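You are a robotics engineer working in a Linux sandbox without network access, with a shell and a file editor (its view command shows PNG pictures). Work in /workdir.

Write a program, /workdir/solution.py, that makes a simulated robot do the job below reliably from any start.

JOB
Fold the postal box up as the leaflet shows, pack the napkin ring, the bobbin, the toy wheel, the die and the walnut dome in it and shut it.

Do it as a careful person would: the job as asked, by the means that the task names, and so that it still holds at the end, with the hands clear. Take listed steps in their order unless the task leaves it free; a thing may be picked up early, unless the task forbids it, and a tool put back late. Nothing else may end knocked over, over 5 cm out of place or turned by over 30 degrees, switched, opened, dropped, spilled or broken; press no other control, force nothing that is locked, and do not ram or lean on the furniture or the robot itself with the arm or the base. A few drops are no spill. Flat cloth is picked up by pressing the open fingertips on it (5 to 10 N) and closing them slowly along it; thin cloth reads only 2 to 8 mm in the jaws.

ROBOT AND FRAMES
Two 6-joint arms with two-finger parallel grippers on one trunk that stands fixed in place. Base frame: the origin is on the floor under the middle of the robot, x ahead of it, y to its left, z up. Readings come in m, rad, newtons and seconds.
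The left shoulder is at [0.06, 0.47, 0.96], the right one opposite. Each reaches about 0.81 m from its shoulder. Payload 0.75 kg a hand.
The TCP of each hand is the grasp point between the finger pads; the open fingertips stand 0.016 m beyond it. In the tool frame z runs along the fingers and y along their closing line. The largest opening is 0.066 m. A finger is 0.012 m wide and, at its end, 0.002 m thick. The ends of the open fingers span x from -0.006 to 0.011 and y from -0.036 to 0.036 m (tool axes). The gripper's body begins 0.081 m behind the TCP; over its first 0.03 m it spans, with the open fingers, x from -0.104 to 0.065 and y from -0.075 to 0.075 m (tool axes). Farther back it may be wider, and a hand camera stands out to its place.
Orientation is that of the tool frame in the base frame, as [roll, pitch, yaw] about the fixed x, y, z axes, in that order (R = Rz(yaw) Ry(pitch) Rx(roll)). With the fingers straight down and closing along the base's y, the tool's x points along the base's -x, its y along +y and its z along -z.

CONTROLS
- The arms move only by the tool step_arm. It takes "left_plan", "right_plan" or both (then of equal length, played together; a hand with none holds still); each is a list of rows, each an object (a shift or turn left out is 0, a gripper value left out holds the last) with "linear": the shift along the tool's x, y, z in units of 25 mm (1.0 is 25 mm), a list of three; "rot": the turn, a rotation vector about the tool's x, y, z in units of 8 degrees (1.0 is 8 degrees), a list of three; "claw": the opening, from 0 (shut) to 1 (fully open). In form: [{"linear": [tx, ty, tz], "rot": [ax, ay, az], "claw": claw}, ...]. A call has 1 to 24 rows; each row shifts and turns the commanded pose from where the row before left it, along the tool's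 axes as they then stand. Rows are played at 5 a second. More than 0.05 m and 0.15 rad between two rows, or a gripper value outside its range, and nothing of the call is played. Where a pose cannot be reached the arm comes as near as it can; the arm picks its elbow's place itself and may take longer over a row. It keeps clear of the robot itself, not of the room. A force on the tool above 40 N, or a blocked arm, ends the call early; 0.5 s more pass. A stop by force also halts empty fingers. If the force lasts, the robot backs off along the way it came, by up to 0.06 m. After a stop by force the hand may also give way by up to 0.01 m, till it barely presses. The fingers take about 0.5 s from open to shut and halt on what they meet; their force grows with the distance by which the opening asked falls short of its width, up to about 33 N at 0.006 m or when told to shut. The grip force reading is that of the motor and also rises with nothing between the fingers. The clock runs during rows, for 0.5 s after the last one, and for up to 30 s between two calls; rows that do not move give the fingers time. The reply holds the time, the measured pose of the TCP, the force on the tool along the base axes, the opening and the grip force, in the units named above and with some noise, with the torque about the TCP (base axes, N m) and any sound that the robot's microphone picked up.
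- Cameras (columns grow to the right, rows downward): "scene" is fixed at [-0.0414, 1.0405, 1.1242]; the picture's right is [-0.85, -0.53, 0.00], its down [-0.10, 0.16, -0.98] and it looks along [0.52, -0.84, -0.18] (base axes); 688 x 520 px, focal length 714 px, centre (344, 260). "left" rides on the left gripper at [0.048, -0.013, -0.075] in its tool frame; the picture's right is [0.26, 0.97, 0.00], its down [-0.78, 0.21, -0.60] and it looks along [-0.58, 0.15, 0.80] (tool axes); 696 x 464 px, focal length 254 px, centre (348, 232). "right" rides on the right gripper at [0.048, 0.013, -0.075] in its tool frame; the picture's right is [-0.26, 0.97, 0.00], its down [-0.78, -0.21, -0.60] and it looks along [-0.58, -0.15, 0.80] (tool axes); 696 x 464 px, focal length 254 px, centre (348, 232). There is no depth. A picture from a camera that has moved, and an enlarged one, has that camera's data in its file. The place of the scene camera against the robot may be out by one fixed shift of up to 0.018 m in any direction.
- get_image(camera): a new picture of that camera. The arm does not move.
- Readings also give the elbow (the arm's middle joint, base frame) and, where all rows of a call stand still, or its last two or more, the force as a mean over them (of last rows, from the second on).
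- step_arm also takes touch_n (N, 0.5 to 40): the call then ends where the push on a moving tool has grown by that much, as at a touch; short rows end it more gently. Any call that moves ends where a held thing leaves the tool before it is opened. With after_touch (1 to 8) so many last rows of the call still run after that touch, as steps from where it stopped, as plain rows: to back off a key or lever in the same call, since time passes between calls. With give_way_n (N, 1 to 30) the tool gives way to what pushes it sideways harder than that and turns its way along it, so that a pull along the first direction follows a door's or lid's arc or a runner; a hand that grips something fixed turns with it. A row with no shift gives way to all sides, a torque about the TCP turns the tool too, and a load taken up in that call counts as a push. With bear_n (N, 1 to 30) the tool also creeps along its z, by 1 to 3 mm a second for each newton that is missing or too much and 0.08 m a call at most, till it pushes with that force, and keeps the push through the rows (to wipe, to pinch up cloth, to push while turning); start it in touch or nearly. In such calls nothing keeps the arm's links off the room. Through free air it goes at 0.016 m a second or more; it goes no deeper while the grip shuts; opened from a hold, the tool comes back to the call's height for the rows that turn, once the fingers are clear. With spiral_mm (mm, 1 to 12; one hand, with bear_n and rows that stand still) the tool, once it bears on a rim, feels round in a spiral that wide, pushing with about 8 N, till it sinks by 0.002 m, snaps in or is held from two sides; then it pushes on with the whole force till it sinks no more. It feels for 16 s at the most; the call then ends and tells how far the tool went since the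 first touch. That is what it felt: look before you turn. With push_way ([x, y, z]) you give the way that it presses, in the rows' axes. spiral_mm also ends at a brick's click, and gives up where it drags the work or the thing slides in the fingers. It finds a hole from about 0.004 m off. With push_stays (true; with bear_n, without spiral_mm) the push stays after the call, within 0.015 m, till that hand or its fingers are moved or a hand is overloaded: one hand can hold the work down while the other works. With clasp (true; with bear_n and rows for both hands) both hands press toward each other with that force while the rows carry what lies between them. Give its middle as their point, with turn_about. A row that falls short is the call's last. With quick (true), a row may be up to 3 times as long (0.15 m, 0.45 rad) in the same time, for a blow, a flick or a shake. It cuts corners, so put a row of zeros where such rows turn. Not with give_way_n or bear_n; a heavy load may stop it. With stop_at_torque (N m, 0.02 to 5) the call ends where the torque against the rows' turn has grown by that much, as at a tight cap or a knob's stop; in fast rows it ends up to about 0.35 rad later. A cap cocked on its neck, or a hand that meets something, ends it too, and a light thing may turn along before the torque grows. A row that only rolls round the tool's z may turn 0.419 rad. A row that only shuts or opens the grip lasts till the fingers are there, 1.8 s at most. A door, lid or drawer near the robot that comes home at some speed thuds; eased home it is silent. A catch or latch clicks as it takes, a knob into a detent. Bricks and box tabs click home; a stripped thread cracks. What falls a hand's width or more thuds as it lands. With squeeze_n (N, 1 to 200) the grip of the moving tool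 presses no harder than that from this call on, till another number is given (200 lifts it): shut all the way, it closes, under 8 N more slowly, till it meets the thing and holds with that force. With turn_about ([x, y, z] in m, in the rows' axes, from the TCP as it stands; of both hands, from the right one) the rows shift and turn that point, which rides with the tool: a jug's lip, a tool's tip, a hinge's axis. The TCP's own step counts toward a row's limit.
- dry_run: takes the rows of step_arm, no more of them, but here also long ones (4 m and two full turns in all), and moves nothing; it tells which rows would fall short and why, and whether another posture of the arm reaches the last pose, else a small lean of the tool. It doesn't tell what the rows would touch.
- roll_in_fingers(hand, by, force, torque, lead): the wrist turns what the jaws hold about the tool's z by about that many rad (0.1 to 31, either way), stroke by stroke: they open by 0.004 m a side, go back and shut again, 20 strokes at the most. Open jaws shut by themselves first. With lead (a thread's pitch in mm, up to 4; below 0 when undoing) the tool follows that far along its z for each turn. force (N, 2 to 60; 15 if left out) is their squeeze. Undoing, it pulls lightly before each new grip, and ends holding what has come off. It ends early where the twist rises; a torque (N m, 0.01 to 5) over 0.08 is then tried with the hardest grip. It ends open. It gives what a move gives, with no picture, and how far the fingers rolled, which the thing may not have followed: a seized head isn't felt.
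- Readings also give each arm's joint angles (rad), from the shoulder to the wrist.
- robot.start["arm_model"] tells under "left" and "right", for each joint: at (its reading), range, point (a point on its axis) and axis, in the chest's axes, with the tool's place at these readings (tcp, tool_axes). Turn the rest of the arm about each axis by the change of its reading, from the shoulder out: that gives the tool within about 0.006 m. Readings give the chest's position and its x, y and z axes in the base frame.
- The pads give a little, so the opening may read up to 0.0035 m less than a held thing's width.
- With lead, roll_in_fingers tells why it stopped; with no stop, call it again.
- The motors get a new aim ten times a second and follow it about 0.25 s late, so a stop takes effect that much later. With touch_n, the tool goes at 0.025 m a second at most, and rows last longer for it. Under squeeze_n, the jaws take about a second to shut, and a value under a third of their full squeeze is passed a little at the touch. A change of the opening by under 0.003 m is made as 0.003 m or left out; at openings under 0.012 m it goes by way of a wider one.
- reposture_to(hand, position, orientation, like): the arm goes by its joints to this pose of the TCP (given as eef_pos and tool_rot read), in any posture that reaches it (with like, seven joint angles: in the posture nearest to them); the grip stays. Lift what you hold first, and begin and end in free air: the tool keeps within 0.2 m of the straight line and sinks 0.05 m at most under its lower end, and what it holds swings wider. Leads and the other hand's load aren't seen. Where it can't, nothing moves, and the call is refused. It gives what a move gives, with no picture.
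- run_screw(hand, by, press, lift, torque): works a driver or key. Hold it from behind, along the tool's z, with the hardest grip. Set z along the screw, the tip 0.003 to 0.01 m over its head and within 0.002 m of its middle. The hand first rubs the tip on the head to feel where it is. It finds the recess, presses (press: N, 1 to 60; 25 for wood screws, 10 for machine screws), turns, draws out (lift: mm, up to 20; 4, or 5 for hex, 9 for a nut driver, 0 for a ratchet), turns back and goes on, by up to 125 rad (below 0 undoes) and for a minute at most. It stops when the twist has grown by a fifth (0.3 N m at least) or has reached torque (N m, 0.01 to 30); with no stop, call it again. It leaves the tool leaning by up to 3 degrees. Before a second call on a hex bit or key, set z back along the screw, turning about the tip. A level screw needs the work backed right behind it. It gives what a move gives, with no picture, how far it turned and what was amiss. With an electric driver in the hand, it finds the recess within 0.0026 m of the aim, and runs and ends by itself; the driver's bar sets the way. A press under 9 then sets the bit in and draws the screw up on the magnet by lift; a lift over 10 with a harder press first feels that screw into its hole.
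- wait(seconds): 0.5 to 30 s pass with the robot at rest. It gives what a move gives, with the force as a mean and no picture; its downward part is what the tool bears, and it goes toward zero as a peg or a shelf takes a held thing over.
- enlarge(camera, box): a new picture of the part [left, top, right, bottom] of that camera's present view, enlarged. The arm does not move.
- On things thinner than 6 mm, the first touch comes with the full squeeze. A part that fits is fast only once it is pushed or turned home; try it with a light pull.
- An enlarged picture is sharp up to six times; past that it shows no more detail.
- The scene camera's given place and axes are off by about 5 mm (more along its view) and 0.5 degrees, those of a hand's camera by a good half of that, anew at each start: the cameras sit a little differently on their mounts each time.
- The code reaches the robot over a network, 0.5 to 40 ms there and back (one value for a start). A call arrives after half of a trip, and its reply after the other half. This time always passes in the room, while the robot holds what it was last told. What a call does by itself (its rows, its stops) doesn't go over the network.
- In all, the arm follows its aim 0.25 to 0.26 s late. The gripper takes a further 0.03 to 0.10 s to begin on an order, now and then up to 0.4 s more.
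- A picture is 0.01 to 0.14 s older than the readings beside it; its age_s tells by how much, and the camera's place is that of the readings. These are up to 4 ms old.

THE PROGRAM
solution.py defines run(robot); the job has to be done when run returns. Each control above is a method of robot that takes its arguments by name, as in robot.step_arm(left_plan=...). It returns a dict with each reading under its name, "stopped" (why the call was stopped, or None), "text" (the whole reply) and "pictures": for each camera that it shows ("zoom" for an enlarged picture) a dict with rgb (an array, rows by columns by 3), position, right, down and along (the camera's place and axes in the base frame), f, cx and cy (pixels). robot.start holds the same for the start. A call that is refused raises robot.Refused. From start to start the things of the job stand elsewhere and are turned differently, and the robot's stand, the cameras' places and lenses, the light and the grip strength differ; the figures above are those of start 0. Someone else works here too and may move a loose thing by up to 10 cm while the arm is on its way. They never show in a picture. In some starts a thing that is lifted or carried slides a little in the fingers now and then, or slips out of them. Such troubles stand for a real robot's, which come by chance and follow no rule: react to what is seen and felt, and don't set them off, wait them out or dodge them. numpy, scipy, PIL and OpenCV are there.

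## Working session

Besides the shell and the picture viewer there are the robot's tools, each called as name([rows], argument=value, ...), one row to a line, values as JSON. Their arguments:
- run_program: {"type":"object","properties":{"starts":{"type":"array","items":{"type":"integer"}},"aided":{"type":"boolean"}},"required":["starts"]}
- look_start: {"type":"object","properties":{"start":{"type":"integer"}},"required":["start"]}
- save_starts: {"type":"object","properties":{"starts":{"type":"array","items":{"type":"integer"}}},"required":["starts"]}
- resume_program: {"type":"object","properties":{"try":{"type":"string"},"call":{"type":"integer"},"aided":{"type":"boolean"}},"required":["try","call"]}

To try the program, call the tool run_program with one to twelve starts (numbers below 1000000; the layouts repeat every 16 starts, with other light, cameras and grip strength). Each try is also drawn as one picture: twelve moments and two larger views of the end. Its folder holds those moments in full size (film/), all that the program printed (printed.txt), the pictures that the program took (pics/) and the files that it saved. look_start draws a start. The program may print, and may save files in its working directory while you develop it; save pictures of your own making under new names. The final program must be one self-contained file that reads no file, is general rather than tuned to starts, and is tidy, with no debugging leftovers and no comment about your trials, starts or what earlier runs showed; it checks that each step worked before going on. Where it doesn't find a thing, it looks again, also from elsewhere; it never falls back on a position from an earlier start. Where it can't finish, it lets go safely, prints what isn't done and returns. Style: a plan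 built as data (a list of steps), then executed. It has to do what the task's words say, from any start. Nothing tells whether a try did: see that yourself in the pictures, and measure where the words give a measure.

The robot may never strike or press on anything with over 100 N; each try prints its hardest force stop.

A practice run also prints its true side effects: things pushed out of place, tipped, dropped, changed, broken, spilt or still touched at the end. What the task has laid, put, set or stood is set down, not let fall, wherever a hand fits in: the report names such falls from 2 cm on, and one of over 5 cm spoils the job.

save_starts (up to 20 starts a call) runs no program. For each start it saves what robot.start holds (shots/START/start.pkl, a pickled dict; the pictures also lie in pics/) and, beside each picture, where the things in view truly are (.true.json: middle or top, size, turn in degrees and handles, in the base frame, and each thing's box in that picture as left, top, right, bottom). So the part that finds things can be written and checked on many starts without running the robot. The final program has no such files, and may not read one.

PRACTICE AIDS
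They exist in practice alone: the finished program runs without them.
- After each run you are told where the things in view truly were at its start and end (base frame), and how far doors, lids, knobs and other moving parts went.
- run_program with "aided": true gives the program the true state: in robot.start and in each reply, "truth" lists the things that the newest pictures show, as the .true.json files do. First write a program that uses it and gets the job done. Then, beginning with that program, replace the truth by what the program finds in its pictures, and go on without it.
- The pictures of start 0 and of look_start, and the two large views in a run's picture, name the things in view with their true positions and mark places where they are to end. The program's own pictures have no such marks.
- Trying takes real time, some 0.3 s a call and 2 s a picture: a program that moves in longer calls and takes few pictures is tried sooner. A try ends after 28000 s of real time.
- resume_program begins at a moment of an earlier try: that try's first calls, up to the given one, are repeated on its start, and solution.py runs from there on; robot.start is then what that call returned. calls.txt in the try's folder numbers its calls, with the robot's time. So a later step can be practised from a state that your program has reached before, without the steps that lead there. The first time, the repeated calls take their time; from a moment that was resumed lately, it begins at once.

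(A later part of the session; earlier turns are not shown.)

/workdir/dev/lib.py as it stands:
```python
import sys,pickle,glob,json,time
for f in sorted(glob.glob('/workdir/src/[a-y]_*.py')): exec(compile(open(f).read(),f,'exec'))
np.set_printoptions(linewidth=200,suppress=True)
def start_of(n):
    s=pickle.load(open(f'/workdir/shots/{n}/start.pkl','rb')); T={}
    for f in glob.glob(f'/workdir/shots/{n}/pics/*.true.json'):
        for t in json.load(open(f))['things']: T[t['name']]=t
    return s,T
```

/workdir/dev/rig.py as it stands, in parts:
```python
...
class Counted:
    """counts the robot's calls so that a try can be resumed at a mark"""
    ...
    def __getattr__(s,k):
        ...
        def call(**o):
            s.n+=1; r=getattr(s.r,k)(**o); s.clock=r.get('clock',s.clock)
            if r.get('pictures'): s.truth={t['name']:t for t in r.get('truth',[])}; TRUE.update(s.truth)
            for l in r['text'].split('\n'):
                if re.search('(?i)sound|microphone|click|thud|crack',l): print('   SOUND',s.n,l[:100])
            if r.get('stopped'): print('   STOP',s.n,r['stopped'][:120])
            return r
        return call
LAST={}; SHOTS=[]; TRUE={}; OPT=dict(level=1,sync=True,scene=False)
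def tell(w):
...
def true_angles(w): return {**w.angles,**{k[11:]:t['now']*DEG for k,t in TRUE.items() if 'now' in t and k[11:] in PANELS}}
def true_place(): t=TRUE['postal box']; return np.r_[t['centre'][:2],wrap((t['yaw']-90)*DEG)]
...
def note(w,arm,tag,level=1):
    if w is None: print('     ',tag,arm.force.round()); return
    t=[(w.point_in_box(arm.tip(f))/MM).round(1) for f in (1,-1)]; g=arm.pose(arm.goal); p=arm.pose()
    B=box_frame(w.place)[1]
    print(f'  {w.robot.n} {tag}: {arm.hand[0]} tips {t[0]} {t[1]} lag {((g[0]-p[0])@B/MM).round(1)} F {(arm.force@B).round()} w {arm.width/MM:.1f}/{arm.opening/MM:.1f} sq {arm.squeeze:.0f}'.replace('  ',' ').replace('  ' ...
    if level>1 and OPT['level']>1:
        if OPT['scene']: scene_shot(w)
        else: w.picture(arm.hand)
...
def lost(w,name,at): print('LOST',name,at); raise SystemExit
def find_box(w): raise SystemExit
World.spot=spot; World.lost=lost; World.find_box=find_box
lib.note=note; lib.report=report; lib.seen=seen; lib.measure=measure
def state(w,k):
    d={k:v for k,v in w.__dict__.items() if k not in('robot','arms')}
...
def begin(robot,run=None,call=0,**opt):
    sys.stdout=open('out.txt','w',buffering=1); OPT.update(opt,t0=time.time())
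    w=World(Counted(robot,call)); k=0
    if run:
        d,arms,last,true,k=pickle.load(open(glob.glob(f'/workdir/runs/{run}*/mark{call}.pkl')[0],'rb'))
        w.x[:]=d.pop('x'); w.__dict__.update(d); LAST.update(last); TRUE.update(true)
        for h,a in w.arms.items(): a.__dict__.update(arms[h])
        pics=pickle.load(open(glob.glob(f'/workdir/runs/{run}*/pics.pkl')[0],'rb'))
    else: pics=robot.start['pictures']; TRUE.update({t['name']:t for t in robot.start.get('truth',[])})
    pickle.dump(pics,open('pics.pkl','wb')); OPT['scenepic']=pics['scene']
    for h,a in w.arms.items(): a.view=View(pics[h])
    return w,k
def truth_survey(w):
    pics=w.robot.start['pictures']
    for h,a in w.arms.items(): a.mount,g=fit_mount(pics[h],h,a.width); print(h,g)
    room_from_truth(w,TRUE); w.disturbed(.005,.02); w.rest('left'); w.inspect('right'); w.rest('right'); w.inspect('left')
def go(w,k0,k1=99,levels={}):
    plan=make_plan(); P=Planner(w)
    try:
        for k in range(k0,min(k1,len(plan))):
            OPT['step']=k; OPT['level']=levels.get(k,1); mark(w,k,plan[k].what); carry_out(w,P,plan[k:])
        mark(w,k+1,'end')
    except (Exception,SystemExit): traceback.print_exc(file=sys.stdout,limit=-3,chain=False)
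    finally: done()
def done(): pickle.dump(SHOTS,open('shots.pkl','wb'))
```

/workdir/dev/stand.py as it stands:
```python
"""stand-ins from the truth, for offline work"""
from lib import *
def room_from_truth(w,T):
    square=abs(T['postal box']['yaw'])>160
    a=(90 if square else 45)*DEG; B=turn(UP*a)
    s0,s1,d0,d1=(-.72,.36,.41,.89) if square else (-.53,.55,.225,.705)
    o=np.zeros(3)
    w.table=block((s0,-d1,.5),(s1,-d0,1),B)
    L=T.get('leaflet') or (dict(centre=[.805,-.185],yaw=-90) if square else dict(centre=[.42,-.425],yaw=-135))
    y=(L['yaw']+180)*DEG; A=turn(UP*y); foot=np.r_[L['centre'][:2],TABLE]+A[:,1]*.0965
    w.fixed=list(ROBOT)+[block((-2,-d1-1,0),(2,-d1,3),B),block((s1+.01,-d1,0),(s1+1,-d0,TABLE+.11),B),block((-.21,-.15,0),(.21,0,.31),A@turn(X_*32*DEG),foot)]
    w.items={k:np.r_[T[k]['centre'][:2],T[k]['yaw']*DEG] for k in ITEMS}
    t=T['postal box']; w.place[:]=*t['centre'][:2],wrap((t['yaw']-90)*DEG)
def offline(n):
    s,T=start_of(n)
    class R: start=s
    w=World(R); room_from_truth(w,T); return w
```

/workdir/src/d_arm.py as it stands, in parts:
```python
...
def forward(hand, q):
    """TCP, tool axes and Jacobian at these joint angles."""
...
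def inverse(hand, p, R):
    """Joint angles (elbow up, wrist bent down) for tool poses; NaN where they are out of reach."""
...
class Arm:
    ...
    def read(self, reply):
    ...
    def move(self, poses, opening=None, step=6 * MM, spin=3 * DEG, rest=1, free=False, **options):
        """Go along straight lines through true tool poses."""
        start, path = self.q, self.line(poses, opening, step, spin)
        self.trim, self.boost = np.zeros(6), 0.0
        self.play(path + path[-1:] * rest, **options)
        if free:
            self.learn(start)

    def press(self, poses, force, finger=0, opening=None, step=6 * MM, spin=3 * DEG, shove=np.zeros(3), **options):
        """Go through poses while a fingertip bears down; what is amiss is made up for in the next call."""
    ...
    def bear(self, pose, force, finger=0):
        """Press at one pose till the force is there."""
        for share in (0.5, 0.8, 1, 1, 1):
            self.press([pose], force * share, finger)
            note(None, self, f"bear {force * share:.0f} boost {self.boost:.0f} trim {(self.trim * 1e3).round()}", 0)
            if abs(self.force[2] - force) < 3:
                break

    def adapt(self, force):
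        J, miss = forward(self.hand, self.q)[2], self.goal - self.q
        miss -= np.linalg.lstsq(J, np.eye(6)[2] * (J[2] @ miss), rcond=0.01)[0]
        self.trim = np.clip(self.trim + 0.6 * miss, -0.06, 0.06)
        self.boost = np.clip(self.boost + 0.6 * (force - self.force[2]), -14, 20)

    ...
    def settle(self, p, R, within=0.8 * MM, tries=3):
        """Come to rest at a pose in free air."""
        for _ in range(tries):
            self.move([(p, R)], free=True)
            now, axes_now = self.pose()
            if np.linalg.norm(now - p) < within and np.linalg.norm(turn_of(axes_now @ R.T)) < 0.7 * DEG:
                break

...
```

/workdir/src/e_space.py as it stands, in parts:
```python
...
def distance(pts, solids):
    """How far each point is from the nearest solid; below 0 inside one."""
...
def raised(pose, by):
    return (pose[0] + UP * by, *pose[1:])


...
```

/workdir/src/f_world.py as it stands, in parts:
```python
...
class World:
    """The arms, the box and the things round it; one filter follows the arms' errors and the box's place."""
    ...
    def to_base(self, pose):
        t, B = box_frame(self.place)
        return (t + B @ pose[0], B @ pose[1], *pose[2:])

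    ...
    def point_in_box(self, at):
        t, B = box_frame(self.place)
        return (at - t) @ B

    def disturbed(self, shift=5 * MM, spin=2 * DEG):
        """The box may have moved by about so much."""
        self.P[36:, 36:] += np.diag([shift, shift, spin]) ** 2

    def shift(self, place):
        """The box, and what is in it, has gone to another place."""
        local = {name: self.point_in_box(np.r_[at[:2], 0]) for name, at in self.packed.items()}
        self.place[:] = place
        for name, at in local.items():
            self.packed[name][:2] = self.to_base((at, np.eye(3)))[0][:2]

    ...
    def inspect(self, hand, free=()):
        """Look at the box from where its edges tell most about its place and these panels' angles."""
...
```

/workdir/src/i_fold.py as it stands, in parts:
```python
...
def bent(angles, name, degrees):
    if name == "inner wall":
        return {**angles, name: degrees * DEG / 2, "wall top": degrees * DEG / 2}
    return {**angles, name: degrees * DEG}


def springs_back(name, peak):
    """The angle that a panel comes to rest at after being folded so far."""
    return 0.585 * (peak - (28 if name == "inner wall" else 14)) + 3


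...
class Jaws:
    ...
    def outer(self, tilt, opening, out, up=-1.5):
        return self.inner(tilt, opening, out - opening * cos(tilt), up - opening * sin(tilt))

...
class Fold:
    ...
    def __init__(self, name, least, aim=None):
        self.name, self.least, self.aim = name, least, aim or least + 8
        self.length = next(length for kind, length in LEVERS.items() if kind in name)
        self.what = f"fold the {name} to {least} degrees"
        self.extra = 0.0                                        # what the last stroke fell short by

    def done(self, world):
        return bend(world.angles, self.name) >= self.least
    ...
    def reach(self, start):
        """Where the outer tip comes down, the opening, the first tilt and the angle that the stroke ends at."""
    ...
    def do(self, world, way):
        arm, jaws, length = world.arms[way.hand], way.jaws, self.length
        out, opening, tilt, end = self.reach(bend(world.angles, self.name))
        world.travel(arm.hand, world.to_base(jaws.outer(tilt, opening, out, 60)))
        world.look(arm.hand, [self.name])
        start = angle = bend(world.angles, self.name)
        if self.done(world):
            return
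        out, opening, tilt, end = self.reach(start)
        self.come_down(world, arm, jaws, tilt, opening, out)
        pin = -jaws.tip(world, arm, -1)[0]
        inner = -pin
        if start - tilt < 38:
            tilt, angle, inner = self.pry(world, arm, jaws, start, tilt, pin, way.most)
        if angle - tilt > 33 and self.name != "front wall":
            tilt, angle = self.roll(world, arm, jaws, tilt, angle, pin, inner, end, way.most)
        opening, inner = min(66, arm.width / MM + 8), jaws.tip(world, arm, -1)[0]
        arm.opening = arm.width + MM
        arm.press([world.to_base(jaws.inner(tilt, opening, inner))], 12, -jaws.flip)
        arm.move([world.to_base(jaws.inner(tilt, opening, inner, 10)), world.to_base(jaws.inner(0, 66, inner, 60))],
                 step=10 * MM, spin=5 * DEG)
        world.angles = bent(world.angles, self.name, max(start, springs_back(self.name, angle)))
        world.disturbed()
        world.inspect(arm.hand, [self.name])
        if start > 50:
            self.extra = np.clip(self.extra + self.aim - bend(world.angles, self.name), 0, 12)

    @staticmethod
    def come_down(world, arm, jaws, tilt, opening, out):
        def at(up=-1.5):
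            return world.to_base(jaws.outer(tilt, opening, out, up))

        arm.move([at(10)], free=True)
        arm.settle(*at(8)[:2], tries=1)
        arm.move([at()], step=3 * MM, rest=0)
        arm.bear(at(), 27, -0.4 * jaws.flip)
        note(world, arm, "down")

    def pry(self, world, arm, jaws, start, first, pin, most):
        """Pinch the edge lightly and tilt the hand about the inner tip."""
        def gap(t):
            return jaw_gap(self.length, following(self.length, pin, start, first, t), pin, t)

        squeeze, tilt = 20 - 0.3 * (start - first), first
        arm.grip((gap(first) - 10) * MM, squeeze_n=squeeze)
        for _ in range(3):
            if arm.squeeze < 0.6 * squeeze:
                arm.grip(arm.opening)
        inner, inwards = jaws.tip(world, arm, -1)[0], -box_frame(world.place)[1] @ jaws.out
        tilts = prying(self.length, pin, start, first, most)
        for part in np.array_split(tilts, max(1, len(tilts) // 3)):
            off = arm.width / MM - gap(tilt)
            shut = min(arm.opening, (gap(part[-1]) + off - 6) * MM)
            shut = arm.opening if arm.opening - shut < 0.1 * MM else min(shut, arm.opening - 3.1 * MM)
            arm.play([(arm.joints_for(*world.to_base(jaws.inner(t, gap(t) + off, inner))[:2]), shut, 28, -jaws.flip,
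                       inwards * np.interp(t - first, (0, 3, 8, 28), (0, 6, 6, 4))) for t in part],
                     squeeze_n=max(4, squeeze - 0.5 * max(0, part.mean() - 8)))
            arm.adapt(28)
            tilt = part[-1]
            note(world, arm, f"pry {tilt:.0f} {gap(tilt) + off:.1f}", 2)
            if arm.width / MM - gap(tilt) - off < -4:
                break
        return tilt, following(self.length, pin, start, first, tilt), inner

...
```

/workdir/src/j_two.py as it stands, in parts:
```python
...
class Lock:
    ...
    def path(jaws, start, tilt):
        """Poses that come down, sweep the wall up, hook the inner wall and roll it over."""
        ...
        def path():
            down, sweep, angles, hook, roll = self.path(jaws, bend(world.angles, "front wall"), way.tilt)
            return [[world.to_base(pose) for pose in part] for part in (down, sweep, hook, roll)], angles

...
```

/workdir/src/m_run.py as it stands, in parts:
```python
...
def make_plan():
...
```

```bash
cd /workdir; grep "bear\|down" runs/065_start0/out.txt | cut -c1-110 | sed -n '6,36p'; sed -n '44,50p' runs/065_start0/calls.txt | cut -c1-250; grep route runs/065_start0/out.txt | cut -c1-120
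```

```text
      bear 14 boost 3 trim [-5.  0. -0.  2.  0. -8.] [ 0. -0. 15.]
      bear 14 boost 4 trim [-1.  2. -3.  2.  4.  0.] [-3.  1.  7.]
      bear 22 boost 8 trim [-2.  2. -5.  2.  4.  1.] [-2.  1. 15.]
      bear 27 boost 13 trim [-3.  3. -7.  2.  5.  4.] [ 2.  3. 19.]
      bear 27 boost 15 trim [-3.  4. -8. -1.  5.  9.] [ 2.  1. 24.]
      bear 27 boost 18 trim [ -4.   5. -10.  -1.   5.  11.] [ 1.  3. 21.]
 45 down: r tips [ 0.1 128.7 -3.2] [ 0.3 64.3 -0.3] lag [-0.2 -0.9 1.7] F [ 3. -1. 21.] w 64.4/66.0 sq 1
      bear 14 boost 3 trim [-2.  1. -2. -1. -3.  1.] [-2.  1.  8.]
      bear 22 boost 6 trim [-2.  2. -4. -5. -6.  3.] [-1.  1. 17.]
      bear 27 boost 9 trim [-3.  3. -6. -9. -8.  6.] [-4. -1. 23.]
      bear 27 boost 11 trim [ -3.   4.  -7. -13. -11.   9.] [-5. -0. 23.]
      bear 27 boost 12 trim [ -6.   5.  -9. -10. -14.   4.] [-5.  2. 25.]
 64 down: r tips [ 0.1 130.3 -3.2] [ 0.2 64.9 -0.5] lag [-0.2 -2. 1.8] F [ 2. 5. 25.] w 65.5/66.0 sq 0
      bear 7 boost 3 trim [-2. -1.  2.  3. -0.  1.] [2. 1. 2.]
      bear 11 boost 0 trim [-4. -2.  3.  6.  3.  4.] [ 4.  0. 16.]
      bear 14 boost 2 trim [-1.  1. -2.  1. -1.  1.] [-2.  0. 10.]
      bear 22 boost 4 trim [-3.  2. -4.  3. -3. -1.] [-3. -2. 18.]
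      bear 27 boost 7 trim [-4.  3. -5.  6. -5. -5.] [-2. -0. 22.]
      bear 27 boost 10 trim [-6.  3. -6.  8. -7. -9.] [-5. -1. 22.]
      bear 27 boost 10 trim [ -5.   4.  -7.   5. -10.  -6.] [-6.  0. 27.]
 96 down: r tips [ -0.2 125.4 -3.3] [-0.2 59.8 -0.7] lag [ 0.2 -1.2 2. ] F [ 0. 6. 27.] w 65.7/66.0 sq 0
      bear 14 boost 3 trim [-1.  2. -3.  3. -1. -3.] [ 0. -1.  8.]
      bear 22 boost 6 trim [-1.  3. -7.  7. -1. -7.] [-2. -0. 16.]
      bear 27 boost 9 trim [-0.  5. -9.  7. -3. -8.] [-0. -1. 23.]
      bear 27 boost 11 trim [  0.   6. -12.   7.  -4.  -8.] [-3. -2. 24.]
      bear 27 boost 13 trim [  1.   7. -15.   7.  -5. -10.] [-4. -2. 23.]
 117 down: r tips [ -1. 102.3 -3.2] [-1.2 39. -0.5] lag [ 1.1 -1.5 1.8] F [-2. 4. 23.] w 63.4/65.1 sq 0
      bear 7 boost 4 trim [ 1.  1. -1. -3.  2. -0.] [-2. -1.  1.]
      bear 11 boost 4 trim [ 2.  1. -2. -3.  2. -0.] [-2.  0. 11.]
      bear 14 boost 1 trim [-1.  3. -5.  1.  3. -5.] [-9. -3. 12.]
      bear 22 boost 4 trim [ -2.   3.  -6.   2.   3. -10.] [-10.  -3.  17.]
44 78.9 s step_arm
45 79.6 s step_arm
46 80.5 s step_arm
47 82.0 s step_arm
48 83.0 s step_arm
49 83.9 s step_arm
50 85.0 s step_arm
  route from [-0.195  0.537] 90 -> [-0.34  0.51] 90 right cost 0.00 score 1.30 {'most': 44} (1, 0)
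  route from [-0.319  0.515] 90 -> [-0.34  0.51] 90 right cost 0.00 score 1.30 {'most': 44} (1, 0)
  route from [-0.339  0.51 ] 90 -> here right cost 0.00 score 1.30 {'most': 44} (1, 0)
  route from [-0.341  0.515] 90 -> here right cost 0.00 score 1.30 {'most': 44} (1, 0)
  route from [-0.34   0.518] 90 -> [-0.34  0.51] 90 right cost 0.00 score 1.30 {'most': 44} (1, 0)
  route from [-0.342  0.507] 89 -> here right cost 0.00 score 1.26 {'most': 44} (1, 0)
  route from [-0.341  0.513] 89 -> here right cost 0.00 score 1.30 {'most': 35} (1, 0)
  route from [-0.339  0.519] 89 -> [-0.365  0.51 ] 90 right cost 0.06 score 1.24 {'most': 44} (-1, 10)
  route from [-0.36  0.51] 90 -> here right cost 0.06 score 1.24 {'most': 44} (-1, 10)
  route from [-0.358  0.51 ] 89 -> here right cost 0.06 score 1.24 {'most': 44} (-1, 10)
  route from [-0.359  0.506] 90 -> here right cost 0.06 score 1.24 {'most': 35} (-1, 10)
  route from [-0.36   0.495] 91 -> here right cost 0.06 score 1.24 {'most': 35} (-1, 10)
```

```bash
cd /workdir; python3 - <<'E'
p='dev/rig.py'; s=open(p).read()
s=s.replace("""            if r.get('stopped'): print(""","""            if k=='step_arm' and 'w' in OPT:
                h='left' if 'left_plan' in o else 'right'; a=OPT['w'].arms[h]
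                LOG.append(dict(n=s.n,h=h,aim=inverse(h,*a.command),goal=a.goal.copy(),sense=a.sense.copy(),bias=a.bias.copy(),trim=a.trim.copy(),boost=a.boost,rows=len(o[h+'_plan']),r={k:v for k,v in r.items() if k.startswith(h) or k in('stopped','clock')},by=sys._getframe(2).f_code.co_name))
            if r.get('stopped'): print(""")
s=s.replace("LAST={}; SHOTS=[];","LOG=[]; LAST={}; SHOTS=[];").replace("def done(): pickle.dump(SHOTS,open('shots.pkl','wb'))","def done(): pickle.dump(SHOTS,open('shots.pkl','wb')); pickle.dump(LOG,open('log.pkl','wb'))")
s=s.replace("    w=World(Counted(robot,call)); k=0\n","    w=World(Counted(robot,call)); k=0; OPT['w']=w\n")
open(p,'w').write(s)
E
cat > solution.py <<'E'
import sys; sys.path.insert(0,'/workdir/dev')
from rig import *
def run(robot):
    w,k=begin(robot,'065_start0',7); go(w,k,1)
E
```

```text
(no output)
```

resume_program(try="065_start0", call=7, aided=true)

```text
start 0: the program ran to its end; ended at 112 s after 56 calls; force stops 0; side effects: none; picture: runs/066_start0/film.png
truly, at the start (base frame, m): postal box middle [0.539, -0.195, 0.741], turned 179.0 degrees; napkin ring middle [0.47, 0.077, 0.754], turned -84.0 degrees; postal box inside top [0.539, -0.196, 0.743], turned 179.0 degrees; bobbin middle [0.589, 0.221, 0.756], turned -76.0 degrees; toy wheel middle [0.591, 0.071, 0.75], turned -118.0 degrees; die middle [0.695, 0.192, 0.755], turned -42.0 degrees; walnut dome middle [0.663, 0.124, 0.754], turned -111.0 degrees; postal box right front ear middle [0.438, -0.083, 0.741], turned to -0.0 degrees (shut 90.0, open 0.0); cross divider middle [0.328, 0.602, 0.771], turned -90.0 degrees; cross divider middle [0.28, 0.602, 0.771], turned -90.0 degrees; postal box right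 side middle [0.436, -0.193, 0.741], turned to 0.0 degrees (shut 90.0, open 0.0); cross divider middle [0.376, 0.602, 0.771], turned -90.0 degrees; small slotted board middle [0.328, 0.603, 0.749], turned -90.0 degrees; postal box front wall middle [0.541, -0.086, 0.741], turned to -0.0 degrees (shut 90.0, open 0.0); postal box wall top middle [0.541, -0.061, 0.741], turned to 0.0 degrees (shut 90.0, open 0.0); postal box inner wall middle [0.541, -0.037, 0.741], turned to 0.0 degrees (shut 90.0, open 0.0)
truly, at the end (base frame, m): postal box middle [0.519, -0.362, 0.742], turned -179.0 degrees; napkin ring middle [0.47, 0.077, 0.754], turned -84.0 degrees; postal box inside top [0.519, -0.363, 0.743], turned -179.0 degrees; bobbin middle [0.589, 0.221, 0.756], turned -76.0 degrees; toy wheel middle [0.591, 0.071, 0.75], turned -118.0 degrees; die middle [0.695, 0.192, 0.755], turned -42.0 degrees; walnut dome middle [0.663, 0.124, 0.754], turned -111.0 degrees; postal box right side middle [0.419, -0.364, 0.752], turned to 27.6 degrees (shut 90.0, open 0.0); postal box right back ear middle [0.421, -0.471, 0.752], turned to 0.8 degrees (shut 90.0, open 0.0); postal box back wall middle [0.522, -0.47, 0.741], turned to -0.0 degrees (shut 90.0, open 0.0); postal box right front ear middle [0.417, -0.253, 0.752], turned to 0.4 degrees (shut 90.0, open 0.0); postal box right lid wing middle [0.43, -0.578, 0.742], turned to 0.1 degrees (shut 90.0, open 0.0); postal box front wall middle [0.517, -0.253, 0.742], turned to 0.4 degrees (shut 90.0, open 0.0); postal box lid middle [0.524, -0.573, 0.741], turned to 0.0 degrees (shut 90.0, open 0.0); postal box left side middle [0.623, -0.36, 0.742], turned to 0.4 degrees (shut 90.0, open 0.0); postal box left back ear middle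 [0.624, -0.467, 0.742], turned to 0.3 degrees (shut 90.0, open 0.0)
truly, parts that move: postal box right front ear turns from 90 (shut) to 0 (open) degrees: -0 at the start, -0 to 0.4 on the way, 0.4 at the end; postal box right side turns from 90 (shut) to 0 (open) degrees: 0 at the start, 0 to 60.6 on the way, 27.6 at the end; postal box front wall turns from 90 (shut) to 0 (open) degrees: -0 at the start, -0 to 0.5 on the way, 0.4 at the end; postal box wall top turns from 90 (shut) to 0 (open) degrees: 0 at the start, 0 to 0 on the way, -0 at the end; postal box inner wall turns from 90 (shut) to 0 (open) degrees: 0 at the start, 0 to 0 on the way, -0 at the end; postal box right back ear turns from 90 (shut) to 0 (open) degrees: 0 at the start, 0 to 0.8 on the way, 0.8 at the end; postal box back wall turns from 90 (shut) to 0 (open) degrees: -0 at the start, -0 to 0.2 on the way, -0 at the end; postal box left side turns from 90 (shut) to 0 (open) degrees: 0 at the start, 0 to 0.4 on the way, 0.4 at the end
```

```bash
cd /workdir; cat > dev/fl.py <<'E'
from lib import *
L=pickle.load(open(glob.glob(f'/workdir/runs/{sys.argv[1]}*/log.pkl')[0],'rb')); a,b=map(int,sys.argv[2:4])
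for e in L:
    if not a<=e['n']<=b: continue
    h=e['h']; r=e['r']; q=inverse(h,np.array(r[h+'_eef_pos']),Rotation.from_euler('xyz',r[h+'_tool_rot']).as_matrix()); J=forward(h,q)[2]
    F=np.r_[r[h+'_force'],r[h+'_wrist_torque']]; tau=-J.T@F; lag=e['aim']-q
    print(e['n'],e['by'][:5],'F',F[:3].round(),'tau/K',(tau/STIFFNESS*1e3).round(),'lag',(lag*1e3).round(),'dq',((q-e['goal'])*1e3).round(),'sense',e['sense'].round().astype(int),'STOP' if r['stopped'] else '')
E
python3 dev/fl.py 066 38 72 | sed 's/\. / /g; s/\.\]/]/g; s/  */ /g'
```

```text
38 press F [-7 -2 5] tau/K [ 0 4 -6 1 -20 2] lag [ 0 6 -11 -6 -5 4] dq [ 2 3 -0 -1 7 1] sense [ 1 0 0 -1 -1 1] 
39 press F [-5 -0 12] tau/K [ -2 17 3 -1 -16 0] lag [-0 20 -6 -8 -9 6] dq [ 2 4 -1 2 6 -1] sense [ 1 0 0 -1 -1 1] 
40 press F [ 6 8 16] tau/K [-23 32 24 -15 17 -2] lag [-22 14 13 -21 1 11] dq [ 3 9 -11 0 -4 -13] sense [-1 -1 1 -1 -1 -1] 
41 move F [ 0 0 -2] tau/K [-1 -4 -2 -1 2 1] lag [ 1 -33 -14 -6 6 4] dq [ 1 2 -8 -0 6 -5] sense [ 1 -1 -1 -1 1 -1] 
42 swing F [ 0 1 -2] tau/K [-2 -2 -1 -1 3 -2] lag [ -1 -30 -15 -1 3 2] dq [-0 -1 -6 1 9 -3] sense [-1 -1 -1 1 1 -1] 
44 swing F [ 5 1 -2] tau/K [ 2 -0 7 2 13 0] lag [ 3 -26 8 -10 -14 1] dq [ -0 -4 -10 4 9 0] sense [ 1 -1 1 -1 -1 -1] 
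45 swing F [ 4 1 -2] tau/K [ 1 -1 4 2 10 1] lag [ 3 -26 7 -7 -10 5] dq [ 0 -4 -9 0 5 -4] sense [ 1 -1 1 -1 -1 -1] 
47 move F [-0 0 1] tau/K [-1 2 1 -1 -1 -2] lag [ 0 8 1 -6 -4 8] dq [ 3 5 4 -1 -5 3] sense [ 1 1 1 -1 -1 1] 
48 move F [0 0 1] tau/K [-1 1 0 -0 -1 0] lag [-2 10 -4 -7 -4 7] dq [ 2 -0 5 1 -1 1] sense [ 1 1 1 -1 -1 1] 
49 move F [-3 -2 3] tau/K [ 2 1 -4 2 -11 1] lag [ -3 8 -5 -9 -11 7] dq [3 1 4 2 6 0] sense [ 1 1 1 -1 -1 1] 
50 press F [-4 -2 13] tau/K [ 2 16 3 4 -8 2] lag [-3 22 -6 -8 -5 6] dq [2 2 3 3 5 2] sense [ 1 0 0 -1 -1 1] 
51 press F [-7 -2 20] tau/K [ 1 25 4 4 -12 -8] lag [ -4 33 -1 -10 -7 4] dq [2 3 2 4 4 3] sense [ 1 0 0 -1 -1 1] 
52 press F [-10 -2 28] tau/K [ -3 34 6 0 -15 -10] lag [ -4 41 2 -14 -7 3] dq [1 4 2 6 1 2] sense [ 1 0 0 -1 -1 1] 
53 pry F [-8 -2 28] tau/K [-1 36 10 2 -8 -7] lag [ -3 40 4 -13 -2 8] dq [-0 5 -1 5 -5 -2] sense [ 1 0 0 -1 -1 1] 
54 pry F [-16 -3 29] tau/K [ -5 32 -3 -2 -35 -12] lag [-12 47 -15 -9 -3 -8] dq [ 0 4 3 -0 -14 3] sense [-1 1 -1 1 1 -1] 
55 pry F [-14 -2 27] tau/K [ -7 31 -2 -4 -39 -8] lag [-11 43 -13 -12 -5 -6] dq [ -1 7 -3 0 -17 -3] sense [-1 1 -1 1 1 -1] 
56 pry F [-11 -1 28] tau/K [ -6 35 3 -8 -42 -18] lag [-13 48 -10 -8 -9 -12] dq [ 2 5 -2 -6 -17 3] sense [-1 1 -1 1 1 -1] 
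57 pry F [-9 0 28] tau/K [ -6 37 5 -12 -48 -31] lag [-11 56 -17 -13 -3 -10] dq [ -0 -1 6 1 -27 -3] sense [-1 1 -1 1 1 -1] 
58 pry F [-9 0 26] tau/K [ -6 33 2 -12 -58 -22] lag [-12 46 -11 -12 -17 -14] dq [ 1 5 -8 -3 -12 1] sense [-1 1 -1 1 1 -1] 
59 pry F [-7 1 28] tau/K [ -8 40 7 -15 -61 -10] lag [ -9 58 -16 -18 -10 -7] dq [ -2 -2 2 3 -24 -6] sense [-1 1 -1 1 1 0] 
60 press F [-7 0 4] tau/K [ -6 1 -6 -6 -19 0] lag [ -6 11 -19 -12 8 3] dq [-2 7 -1 3 9 -4] sense [-1 0 -1 1 1 0] 
61 move F [ 5 2 -2] tau/K [-0 -1 6 -1 12 -3] lag [ 1 -27 3 -10 -7 6] dq [-1 -4 -4 4 2 2] sense [ 1 -1 1 -1 -1 1] 
62 swing F [-1 -0 -3] tau/K [ 0 -3 -4 3 -1 1] lag [ -5 -28 -11 -1 -3 -1] dq [ 0 -3 -4 0 8 8] sense [-1 -1 -1 1 1 1] 
```

```bash
cd /workdir; python3 - <<'E'
p='src/d_arm.py'; s=open(p).read()
s=s.replace("""        for share in (0.5, 0.8, 1, 1, 1):
            self.press([pose], force * share, finger)
            note(None, self, f"bear {force * share:.0f} boost {self.boost:.0f} trim {(self.trim * 1e3).round()}", 0)
            if abs(self.force[2] - force) < 3:
                break
""","""        for share in (0.5, 0.85, 1):
            self.press([pose], force * share, finger)
            self.boost = min(self.boost, 6)
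            if self.force[2] > force - 2:
                break
""").replace('"""Press at one pose till the force is there."""','"""Build up a press at one pose. What the resting joints\' friction holds back comes once they move."""')
s=s.replace("0.6 * (force - self.force[2]), -14, 20)","0.6 * (force - self.force[2]), -14, 14)")
open(p,'w').write(s)
p='src/i_fold.py'; s=open(p).read()
s=s.replace("squeeze, tilt = 20 - 0.3 * (start - first), first","squeeze, tilt = self.squeeze - 0.3 * (start - first), first")
s=s.replace("""        self.extra = 0.0                                        # what the last stroke fell short by
""","""        self.extra = 0.0                                        # what the last stroke fell short by
        self.squeeze = 17 + (43 - min(self.length, 43)) / 4     # too little drops the edge, too much slides the card
""")
s=s.replace("""        world.angles = bent(world.angles, self.name, max(start, springs_back(self.name, angle)))
        world.disturbed()
        world.inspect(arm.hand, [self.name])
""","""        world.angles = bent(world.angles, self.name, max(start, springs_back(self.name, angle)))
        world.disturbed()
        was = world.to_base((jaws.at, np.eye(3)))[0]
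        world.inspect(arm.hand, [self.name])
        if angle < 45:
            self.squeeze += 3 if (world.point_in_box(was) - jaws.at) @ jaws.out < 3 * MM else -2
""")
s=s.replace("""        out, opening, tilt, end = self.reach(start)
        self.come_down(world, arm, jaws, tilt, opening, out)
""","""        out, opening, tilt, end = self.reach(start)
        landing = world.to_base((jaws.at + jaws.out * out * MM, np.eye(3)))[0]
        under = 4 * (start < 10 and distance(landing, [world.table]) > 14 * MM)     # beyond the table's edge
        tilt -= np.arcsin(under / opening) / DEG
        self.come_down(world, arm, jaws.outer(tilt, opening, out, -1.5 - under), -jaws.flip * (1 if under else 0.4))
""")
a=s.index("    @staticmethod\n    def come_down"); b=s.index("    def pry(")
s=s[:a]+'''    @staticmethod
    def come_down(world, arm, pose, finger):
        pose = world.to_base(pose)
        arm.move([raised(pose, 12 * MM)], free=True)
        arm.settle(*raised(pose, 9 * MM)[:2], tries=1)
        arm.move([pose], step=3 * MM, rest=0)
        arm.bear(pose, 27, finger)
        note(world, arm, "down")

'''+s[b:]
open(p,'w').write(s)
p='dev/rig.py'; s=open(p).read()
s=s.replace("def find_box(w): raise SystemExit","""def find_box(w):
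    w.robot.get_image(camera='scene'); w.angles=true_angles(w); w.shift(true_place()); w.disturbed(); OPT['fails']=OPT.get('fails',0)+1
    if OPT['fails']>OPT.get('maxfails',2): raise SystemExit
    w.inspect('right')""")
s=s.replace("def go(w,k0,k1=99,levels={}):\n    plan=make_plan();","def go(w,k0,k1=99,levels={},plan=None):\n    plan=plan or make_plan();")
open(p,'w').write(s)
E
grep -n "def following" -A5 src/i_fold.py; cat > solution.py <<'E'
import sys; sys.path.insert(0,'/workdir/dev')
from rig import *
def run(robot):
    w,k=begin(robot); truth_survey(w); p=make_plan(); go(w,k,plan=[p[0],p[14],p[18],p[16],p[3]])
E
```

```text
42:def following(length, pin, start, first_tilt, tilt):
43-    """The panel's angle while its edge keeps its place on the tilting finger."""
44-    up = length * sin(start - first_tilt) + pin * (sin(tilt) - sin(first_tilt))
45-    return tilt + np.arcsin(np.clip(up / length, -1, 1)) / DEG
46-
47-
```

run_program(starts=[1,5], aided=true)

```text
start 1: the program ran to its end; ended at 135 s after 69 calls; force stops 0; side effects: none; picture: runs/067_start1/film.png
truly, at the start (base frame, m): postal box middle [0.262, -0.194, 0.741], turned 120.0 degrees; napkin ring middle [0.415, 0.015, 0.754], turned -128.0 degrees; postal box inside top [0.26, -0.195, 0.743], turned 120.0 degrees; bobbin middle [0.496, 0.049, 0.756], turned -125.0 degrees; toy wheel middle [0.463, -0.054, 0.75], turned -127.0 degrees; die middle [0.575, -0.016, 0.755], turned -102.0 degrees; walnut dome middle [0.571, -0.095, 0.754], turned -138.0 degrees; postal box front wall middle [0.356, -0.141, 0.741], turned to -0.0 degrees (shut 90.0, open 0.0); postal box left front ear middle [0.408, -0.229, 0.741], turned to -0.0 degrees (shut 90.0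, open 0.0); postal box wall top middle [0.377, -0.129, 0.741], turned to -0.0 degrees (shut 90.0, open 0.0); postal box inner wall middle [0.399, -0.116, 0.741], turned to 0.0 degrees (shut 90.0, open 0.0); leaflet middle [0.423, -0.413, 0.873], turned -132.0 degrees; postal box left side middle [0.313, -0.284, 0.741], turned to 0.0 degrees (shut 90.0, open 0.0); postal box right front ear middle [0.306, -0.05, 0.741], turned to -0.0 degrees (shut 90.0, open 0.0); postal box right side middle [0.21, -0.105, 0.741], turned to 0.0 degrees (shut 90.0, open 0.0); postal box left back ear middle [0.219, -0.337, 0.741], turned to 0.0 degrees (shut 90.0, open 0.0)
truly, at the end (base frame, m): postal box middle [0.262, -0.194, 0.741], turned 120.0 degrees; napkin ring middle [0.568, -0.196, 0.754], turned 120.0 degrees; postal box inside top [0.26, -0.195, 0.743], turned 120.0 degrees; bobbin middle [0.63, -0.176, 0.756], turned -175.0 degrees; toy wheel middle [0.231, -0.416, 0.75], turned -51.0 degrees; die middle [0.575, -0.016, 0.755], turned -102.0 degrees; walnut dome middle [0.609, -0.114, 0.754], turned -139.0 degrees; postal box front wall middle [0.356, -0.141, 0.741], turned to -0.0 degrees (shut 90.0, open 0.0); postal box wall top middle [0.377, -0.129, 0.741], turned to -0.0 degrees (shut 90.0, open 0.0); postal box left front ear middle [0.408, -0.229, 0.741], turned to -0.0 degrees (shut 90.0, open 0.0); postal box inner wall middle [0.399, -0.116, 0.741], turned to 0.0 degrees (shut 90.0, open 0.0); postal box left side middle [0.313, -0.284, 0.741], turned to 0.0 degrees (shut 90.0, open 0.0); postal box right front ear middle [0.306, -0.05, 0.741], turned to -0.0 degrees (shut 90.0, open 0.0); postal box right side middle [0.21, -0.105, 0.741], turned to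 0.0 degrees (shut 90.0, open 0.0); postal box back wall middle [0.167, -0.248, 0.741], turned to -0.0 degrees (shut 90.0, open 0.0); leaflet middle [0.421, -0.416, 0.873], turned -132.0 degrees
truly, parts that move: postal box front wall turns from 90 (shut) to 0 (open) degrees: -0 at the start, -0 to -0 on the way, -0 at the end; postal box left front ear turns from 90 (shut) to 0 (open) degrees: -0 at the start, -0 to -0 on the way, -0 at the end; postal box wall top turns from 90 (shut) to 0 (open) degrees: -0 at the start, -0 to -0 on the way, -0 at the end; postal box inner wall turns from 90 (shut) to 0 (open) degrees: 0 at the start, 0 to 0 on the way, 0 at the end; postal box left side turns from 90 (shut) to 0 (open) degrees: 0 at the start, 0 to 0 on the way, 0 at the end; postal box right front ear turns from 90 (shut) to 0 (open) degrees: -0 at the start, -0 to -0 on the way, -0 at the end; postal box right side turns from 90 (shut) to 0 (open) degrees: 0 at the start, 0 to 0 on the way, 0 at the end; postal box left back ear turns from 90 (shut) to 0 (open) degrees: 0 at the start, 0 to 0 on the way, 0 at the end

start 5: the program ran to its end; ended at 472 s after 252 calls; force stops 5, the hardest at 42 N; side effects: none; picture: runs/067_start5/film.png
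truly, at the start (base frame, m): postal box middle [0.314, -0.273, 0.741], turned 130.0 degrees; napkin ring middle [0.455, 0.01, 0.754], turned -165.0 degrees; postal box inside top [0.312, -0.274, 0.743], turned 130.0 degrees; bobbin middle [0.572, -0.046, 0.756], turned -160.0 degrees; toy wheel middle [0.501, -0.078, 0.75], turned -154.0 degrees; die middle [0.609, -0.084, 0.755], turned -137.0 degrees; walnut dome middle [0.552, -0.155, 0.754], turned -124.0 degrees; leaflet middle [0.445, -0.469, 0.873], turned -135.0 degrees; postal box left front ear middle [0.464, -0.281, 0.741], turned to -0.0 degrees (shut 90.0, open 0.0); postal box left side middle [0.38, -0.352, 0.741], turned to 0.0 degrees (shut 90.0, open 0.0); postal box front wall middle [0.397, -0.203, 0.741], turned to -0.0 degrees (shut 90.0, open 0.0); postal box wall top middle [0.416, -0.187, 0.741], turned to 0.0 degrees (shut 90.0, open 0.0); postal box inner wall middle [0.435, -0.172, 0.741], turned to 0.0 degrees (shut 90.0, open 0.0); postal box left back ear middle [0.297, -0.421, 0.741], turned to 0.0 degrees (shut 90.0, open 0.0); postal box right front ear middle [0.332, -0.123, 0.741], turned to -0.0 degrees (shut 90.0, open 0.0); postal box back wall middle [0.23, -0.342, 0.741], turned to -0.0 degrees (shut 90.0, open 0.0)
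truly, at the end (base frame, m): postal box middle [0.509, -0.09, 0.742], turned 130.0 degrees; napkin ring middle [0.43, 0.066, 0.754], turned -151.0 degrees; postal box inside top [0.507, -0.091, 0.743], turned 130.0 degrees; bobbin middle [0.608, -0.248, 0.756], turned 155.0 degrees; toy wheel middle [0.484, 0.114, 0.75], turned -124.0 degrees; die middle [0.65, -0.184, 0.755], turned -165.0 degrees; walnut dome middle [0.29, -0.419, 0.754], turned 161.0 degrees; postal box lid flap middle [0.271, -0.287, 0.747], turned to 17.5 degrees (shut 90.0, open 0.0); postal box lid middle [0.346, -0.225, 0.742], turned to 0.9 degrees (shut 90.0, open 0.0); postal box right lid wing middle [0.295, -0.169, 0.758], turned to 94.5 degrees (shut 90.0, open 0.0); postal box left lid wing middle [0.404, -0.299, 0.742], turned to 0.4 degrees (shut 90.0, open 0.0); postal box back wall middle [0.425, -0.159, 0.742], turned to -1.1 degrees (shut 90.0, open 0.0); postal box right back ear middle [0.363, -0.082, 0.755], turned to -5.5 degrees (shut 90.0, open 0.0); postal box left back ear middle [0.492, -0.238, 0.743], turned to 0.3 degrees (shut 90.0, open 0.0); leaflet middle [0.445, -0.469, 0.873], turned -135.0 degrees; postal box right side middle [0.446, -0.015, 0.756], turned to 41.6 degrees (shut 90.0, open 0.0)
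truly, parts that move: postal box left front ear turns from 90 (shut) to 0 (open) degrees: -0 at the start, -0 to 0.4 on the way, 0.3 at the end; postal box left side turns from 90 (shut) to 0 (open) degrees: 0 at the start, 0 to 0.5 on the way, 0.5 at the end; postal box front wall turns from 90 (shut) to 0 (open) degrees: -0 at the start, -0 to 0.7 on the way, 0.2 at the end; postal box wall top turns from 90 (shut) to 0 (open) degrees: 0 at the start, -0.1 to 0 on the way, -0 at the end; postal box inner wall turns from 90 (shut) to 0 (open) degrees: 0 at the start, 0 to 0 on the way, -0 at the end; postal box left back ear turns from 90 (shut) to 0 (open) degrees: 0 at the start, 0 to 0.5 on the way, 0.3 at the end; postal box right front ear turns from 90 (shut) to 0 (open) degrees: -0 at the start, -0 to 0.1 on the way, 0.1 at the end; postal box back wall turns from 90 (shut) to 0 (open) degrees: -0 at the start, -1.2 to 0.5 on the way, -1.1 at the end
```

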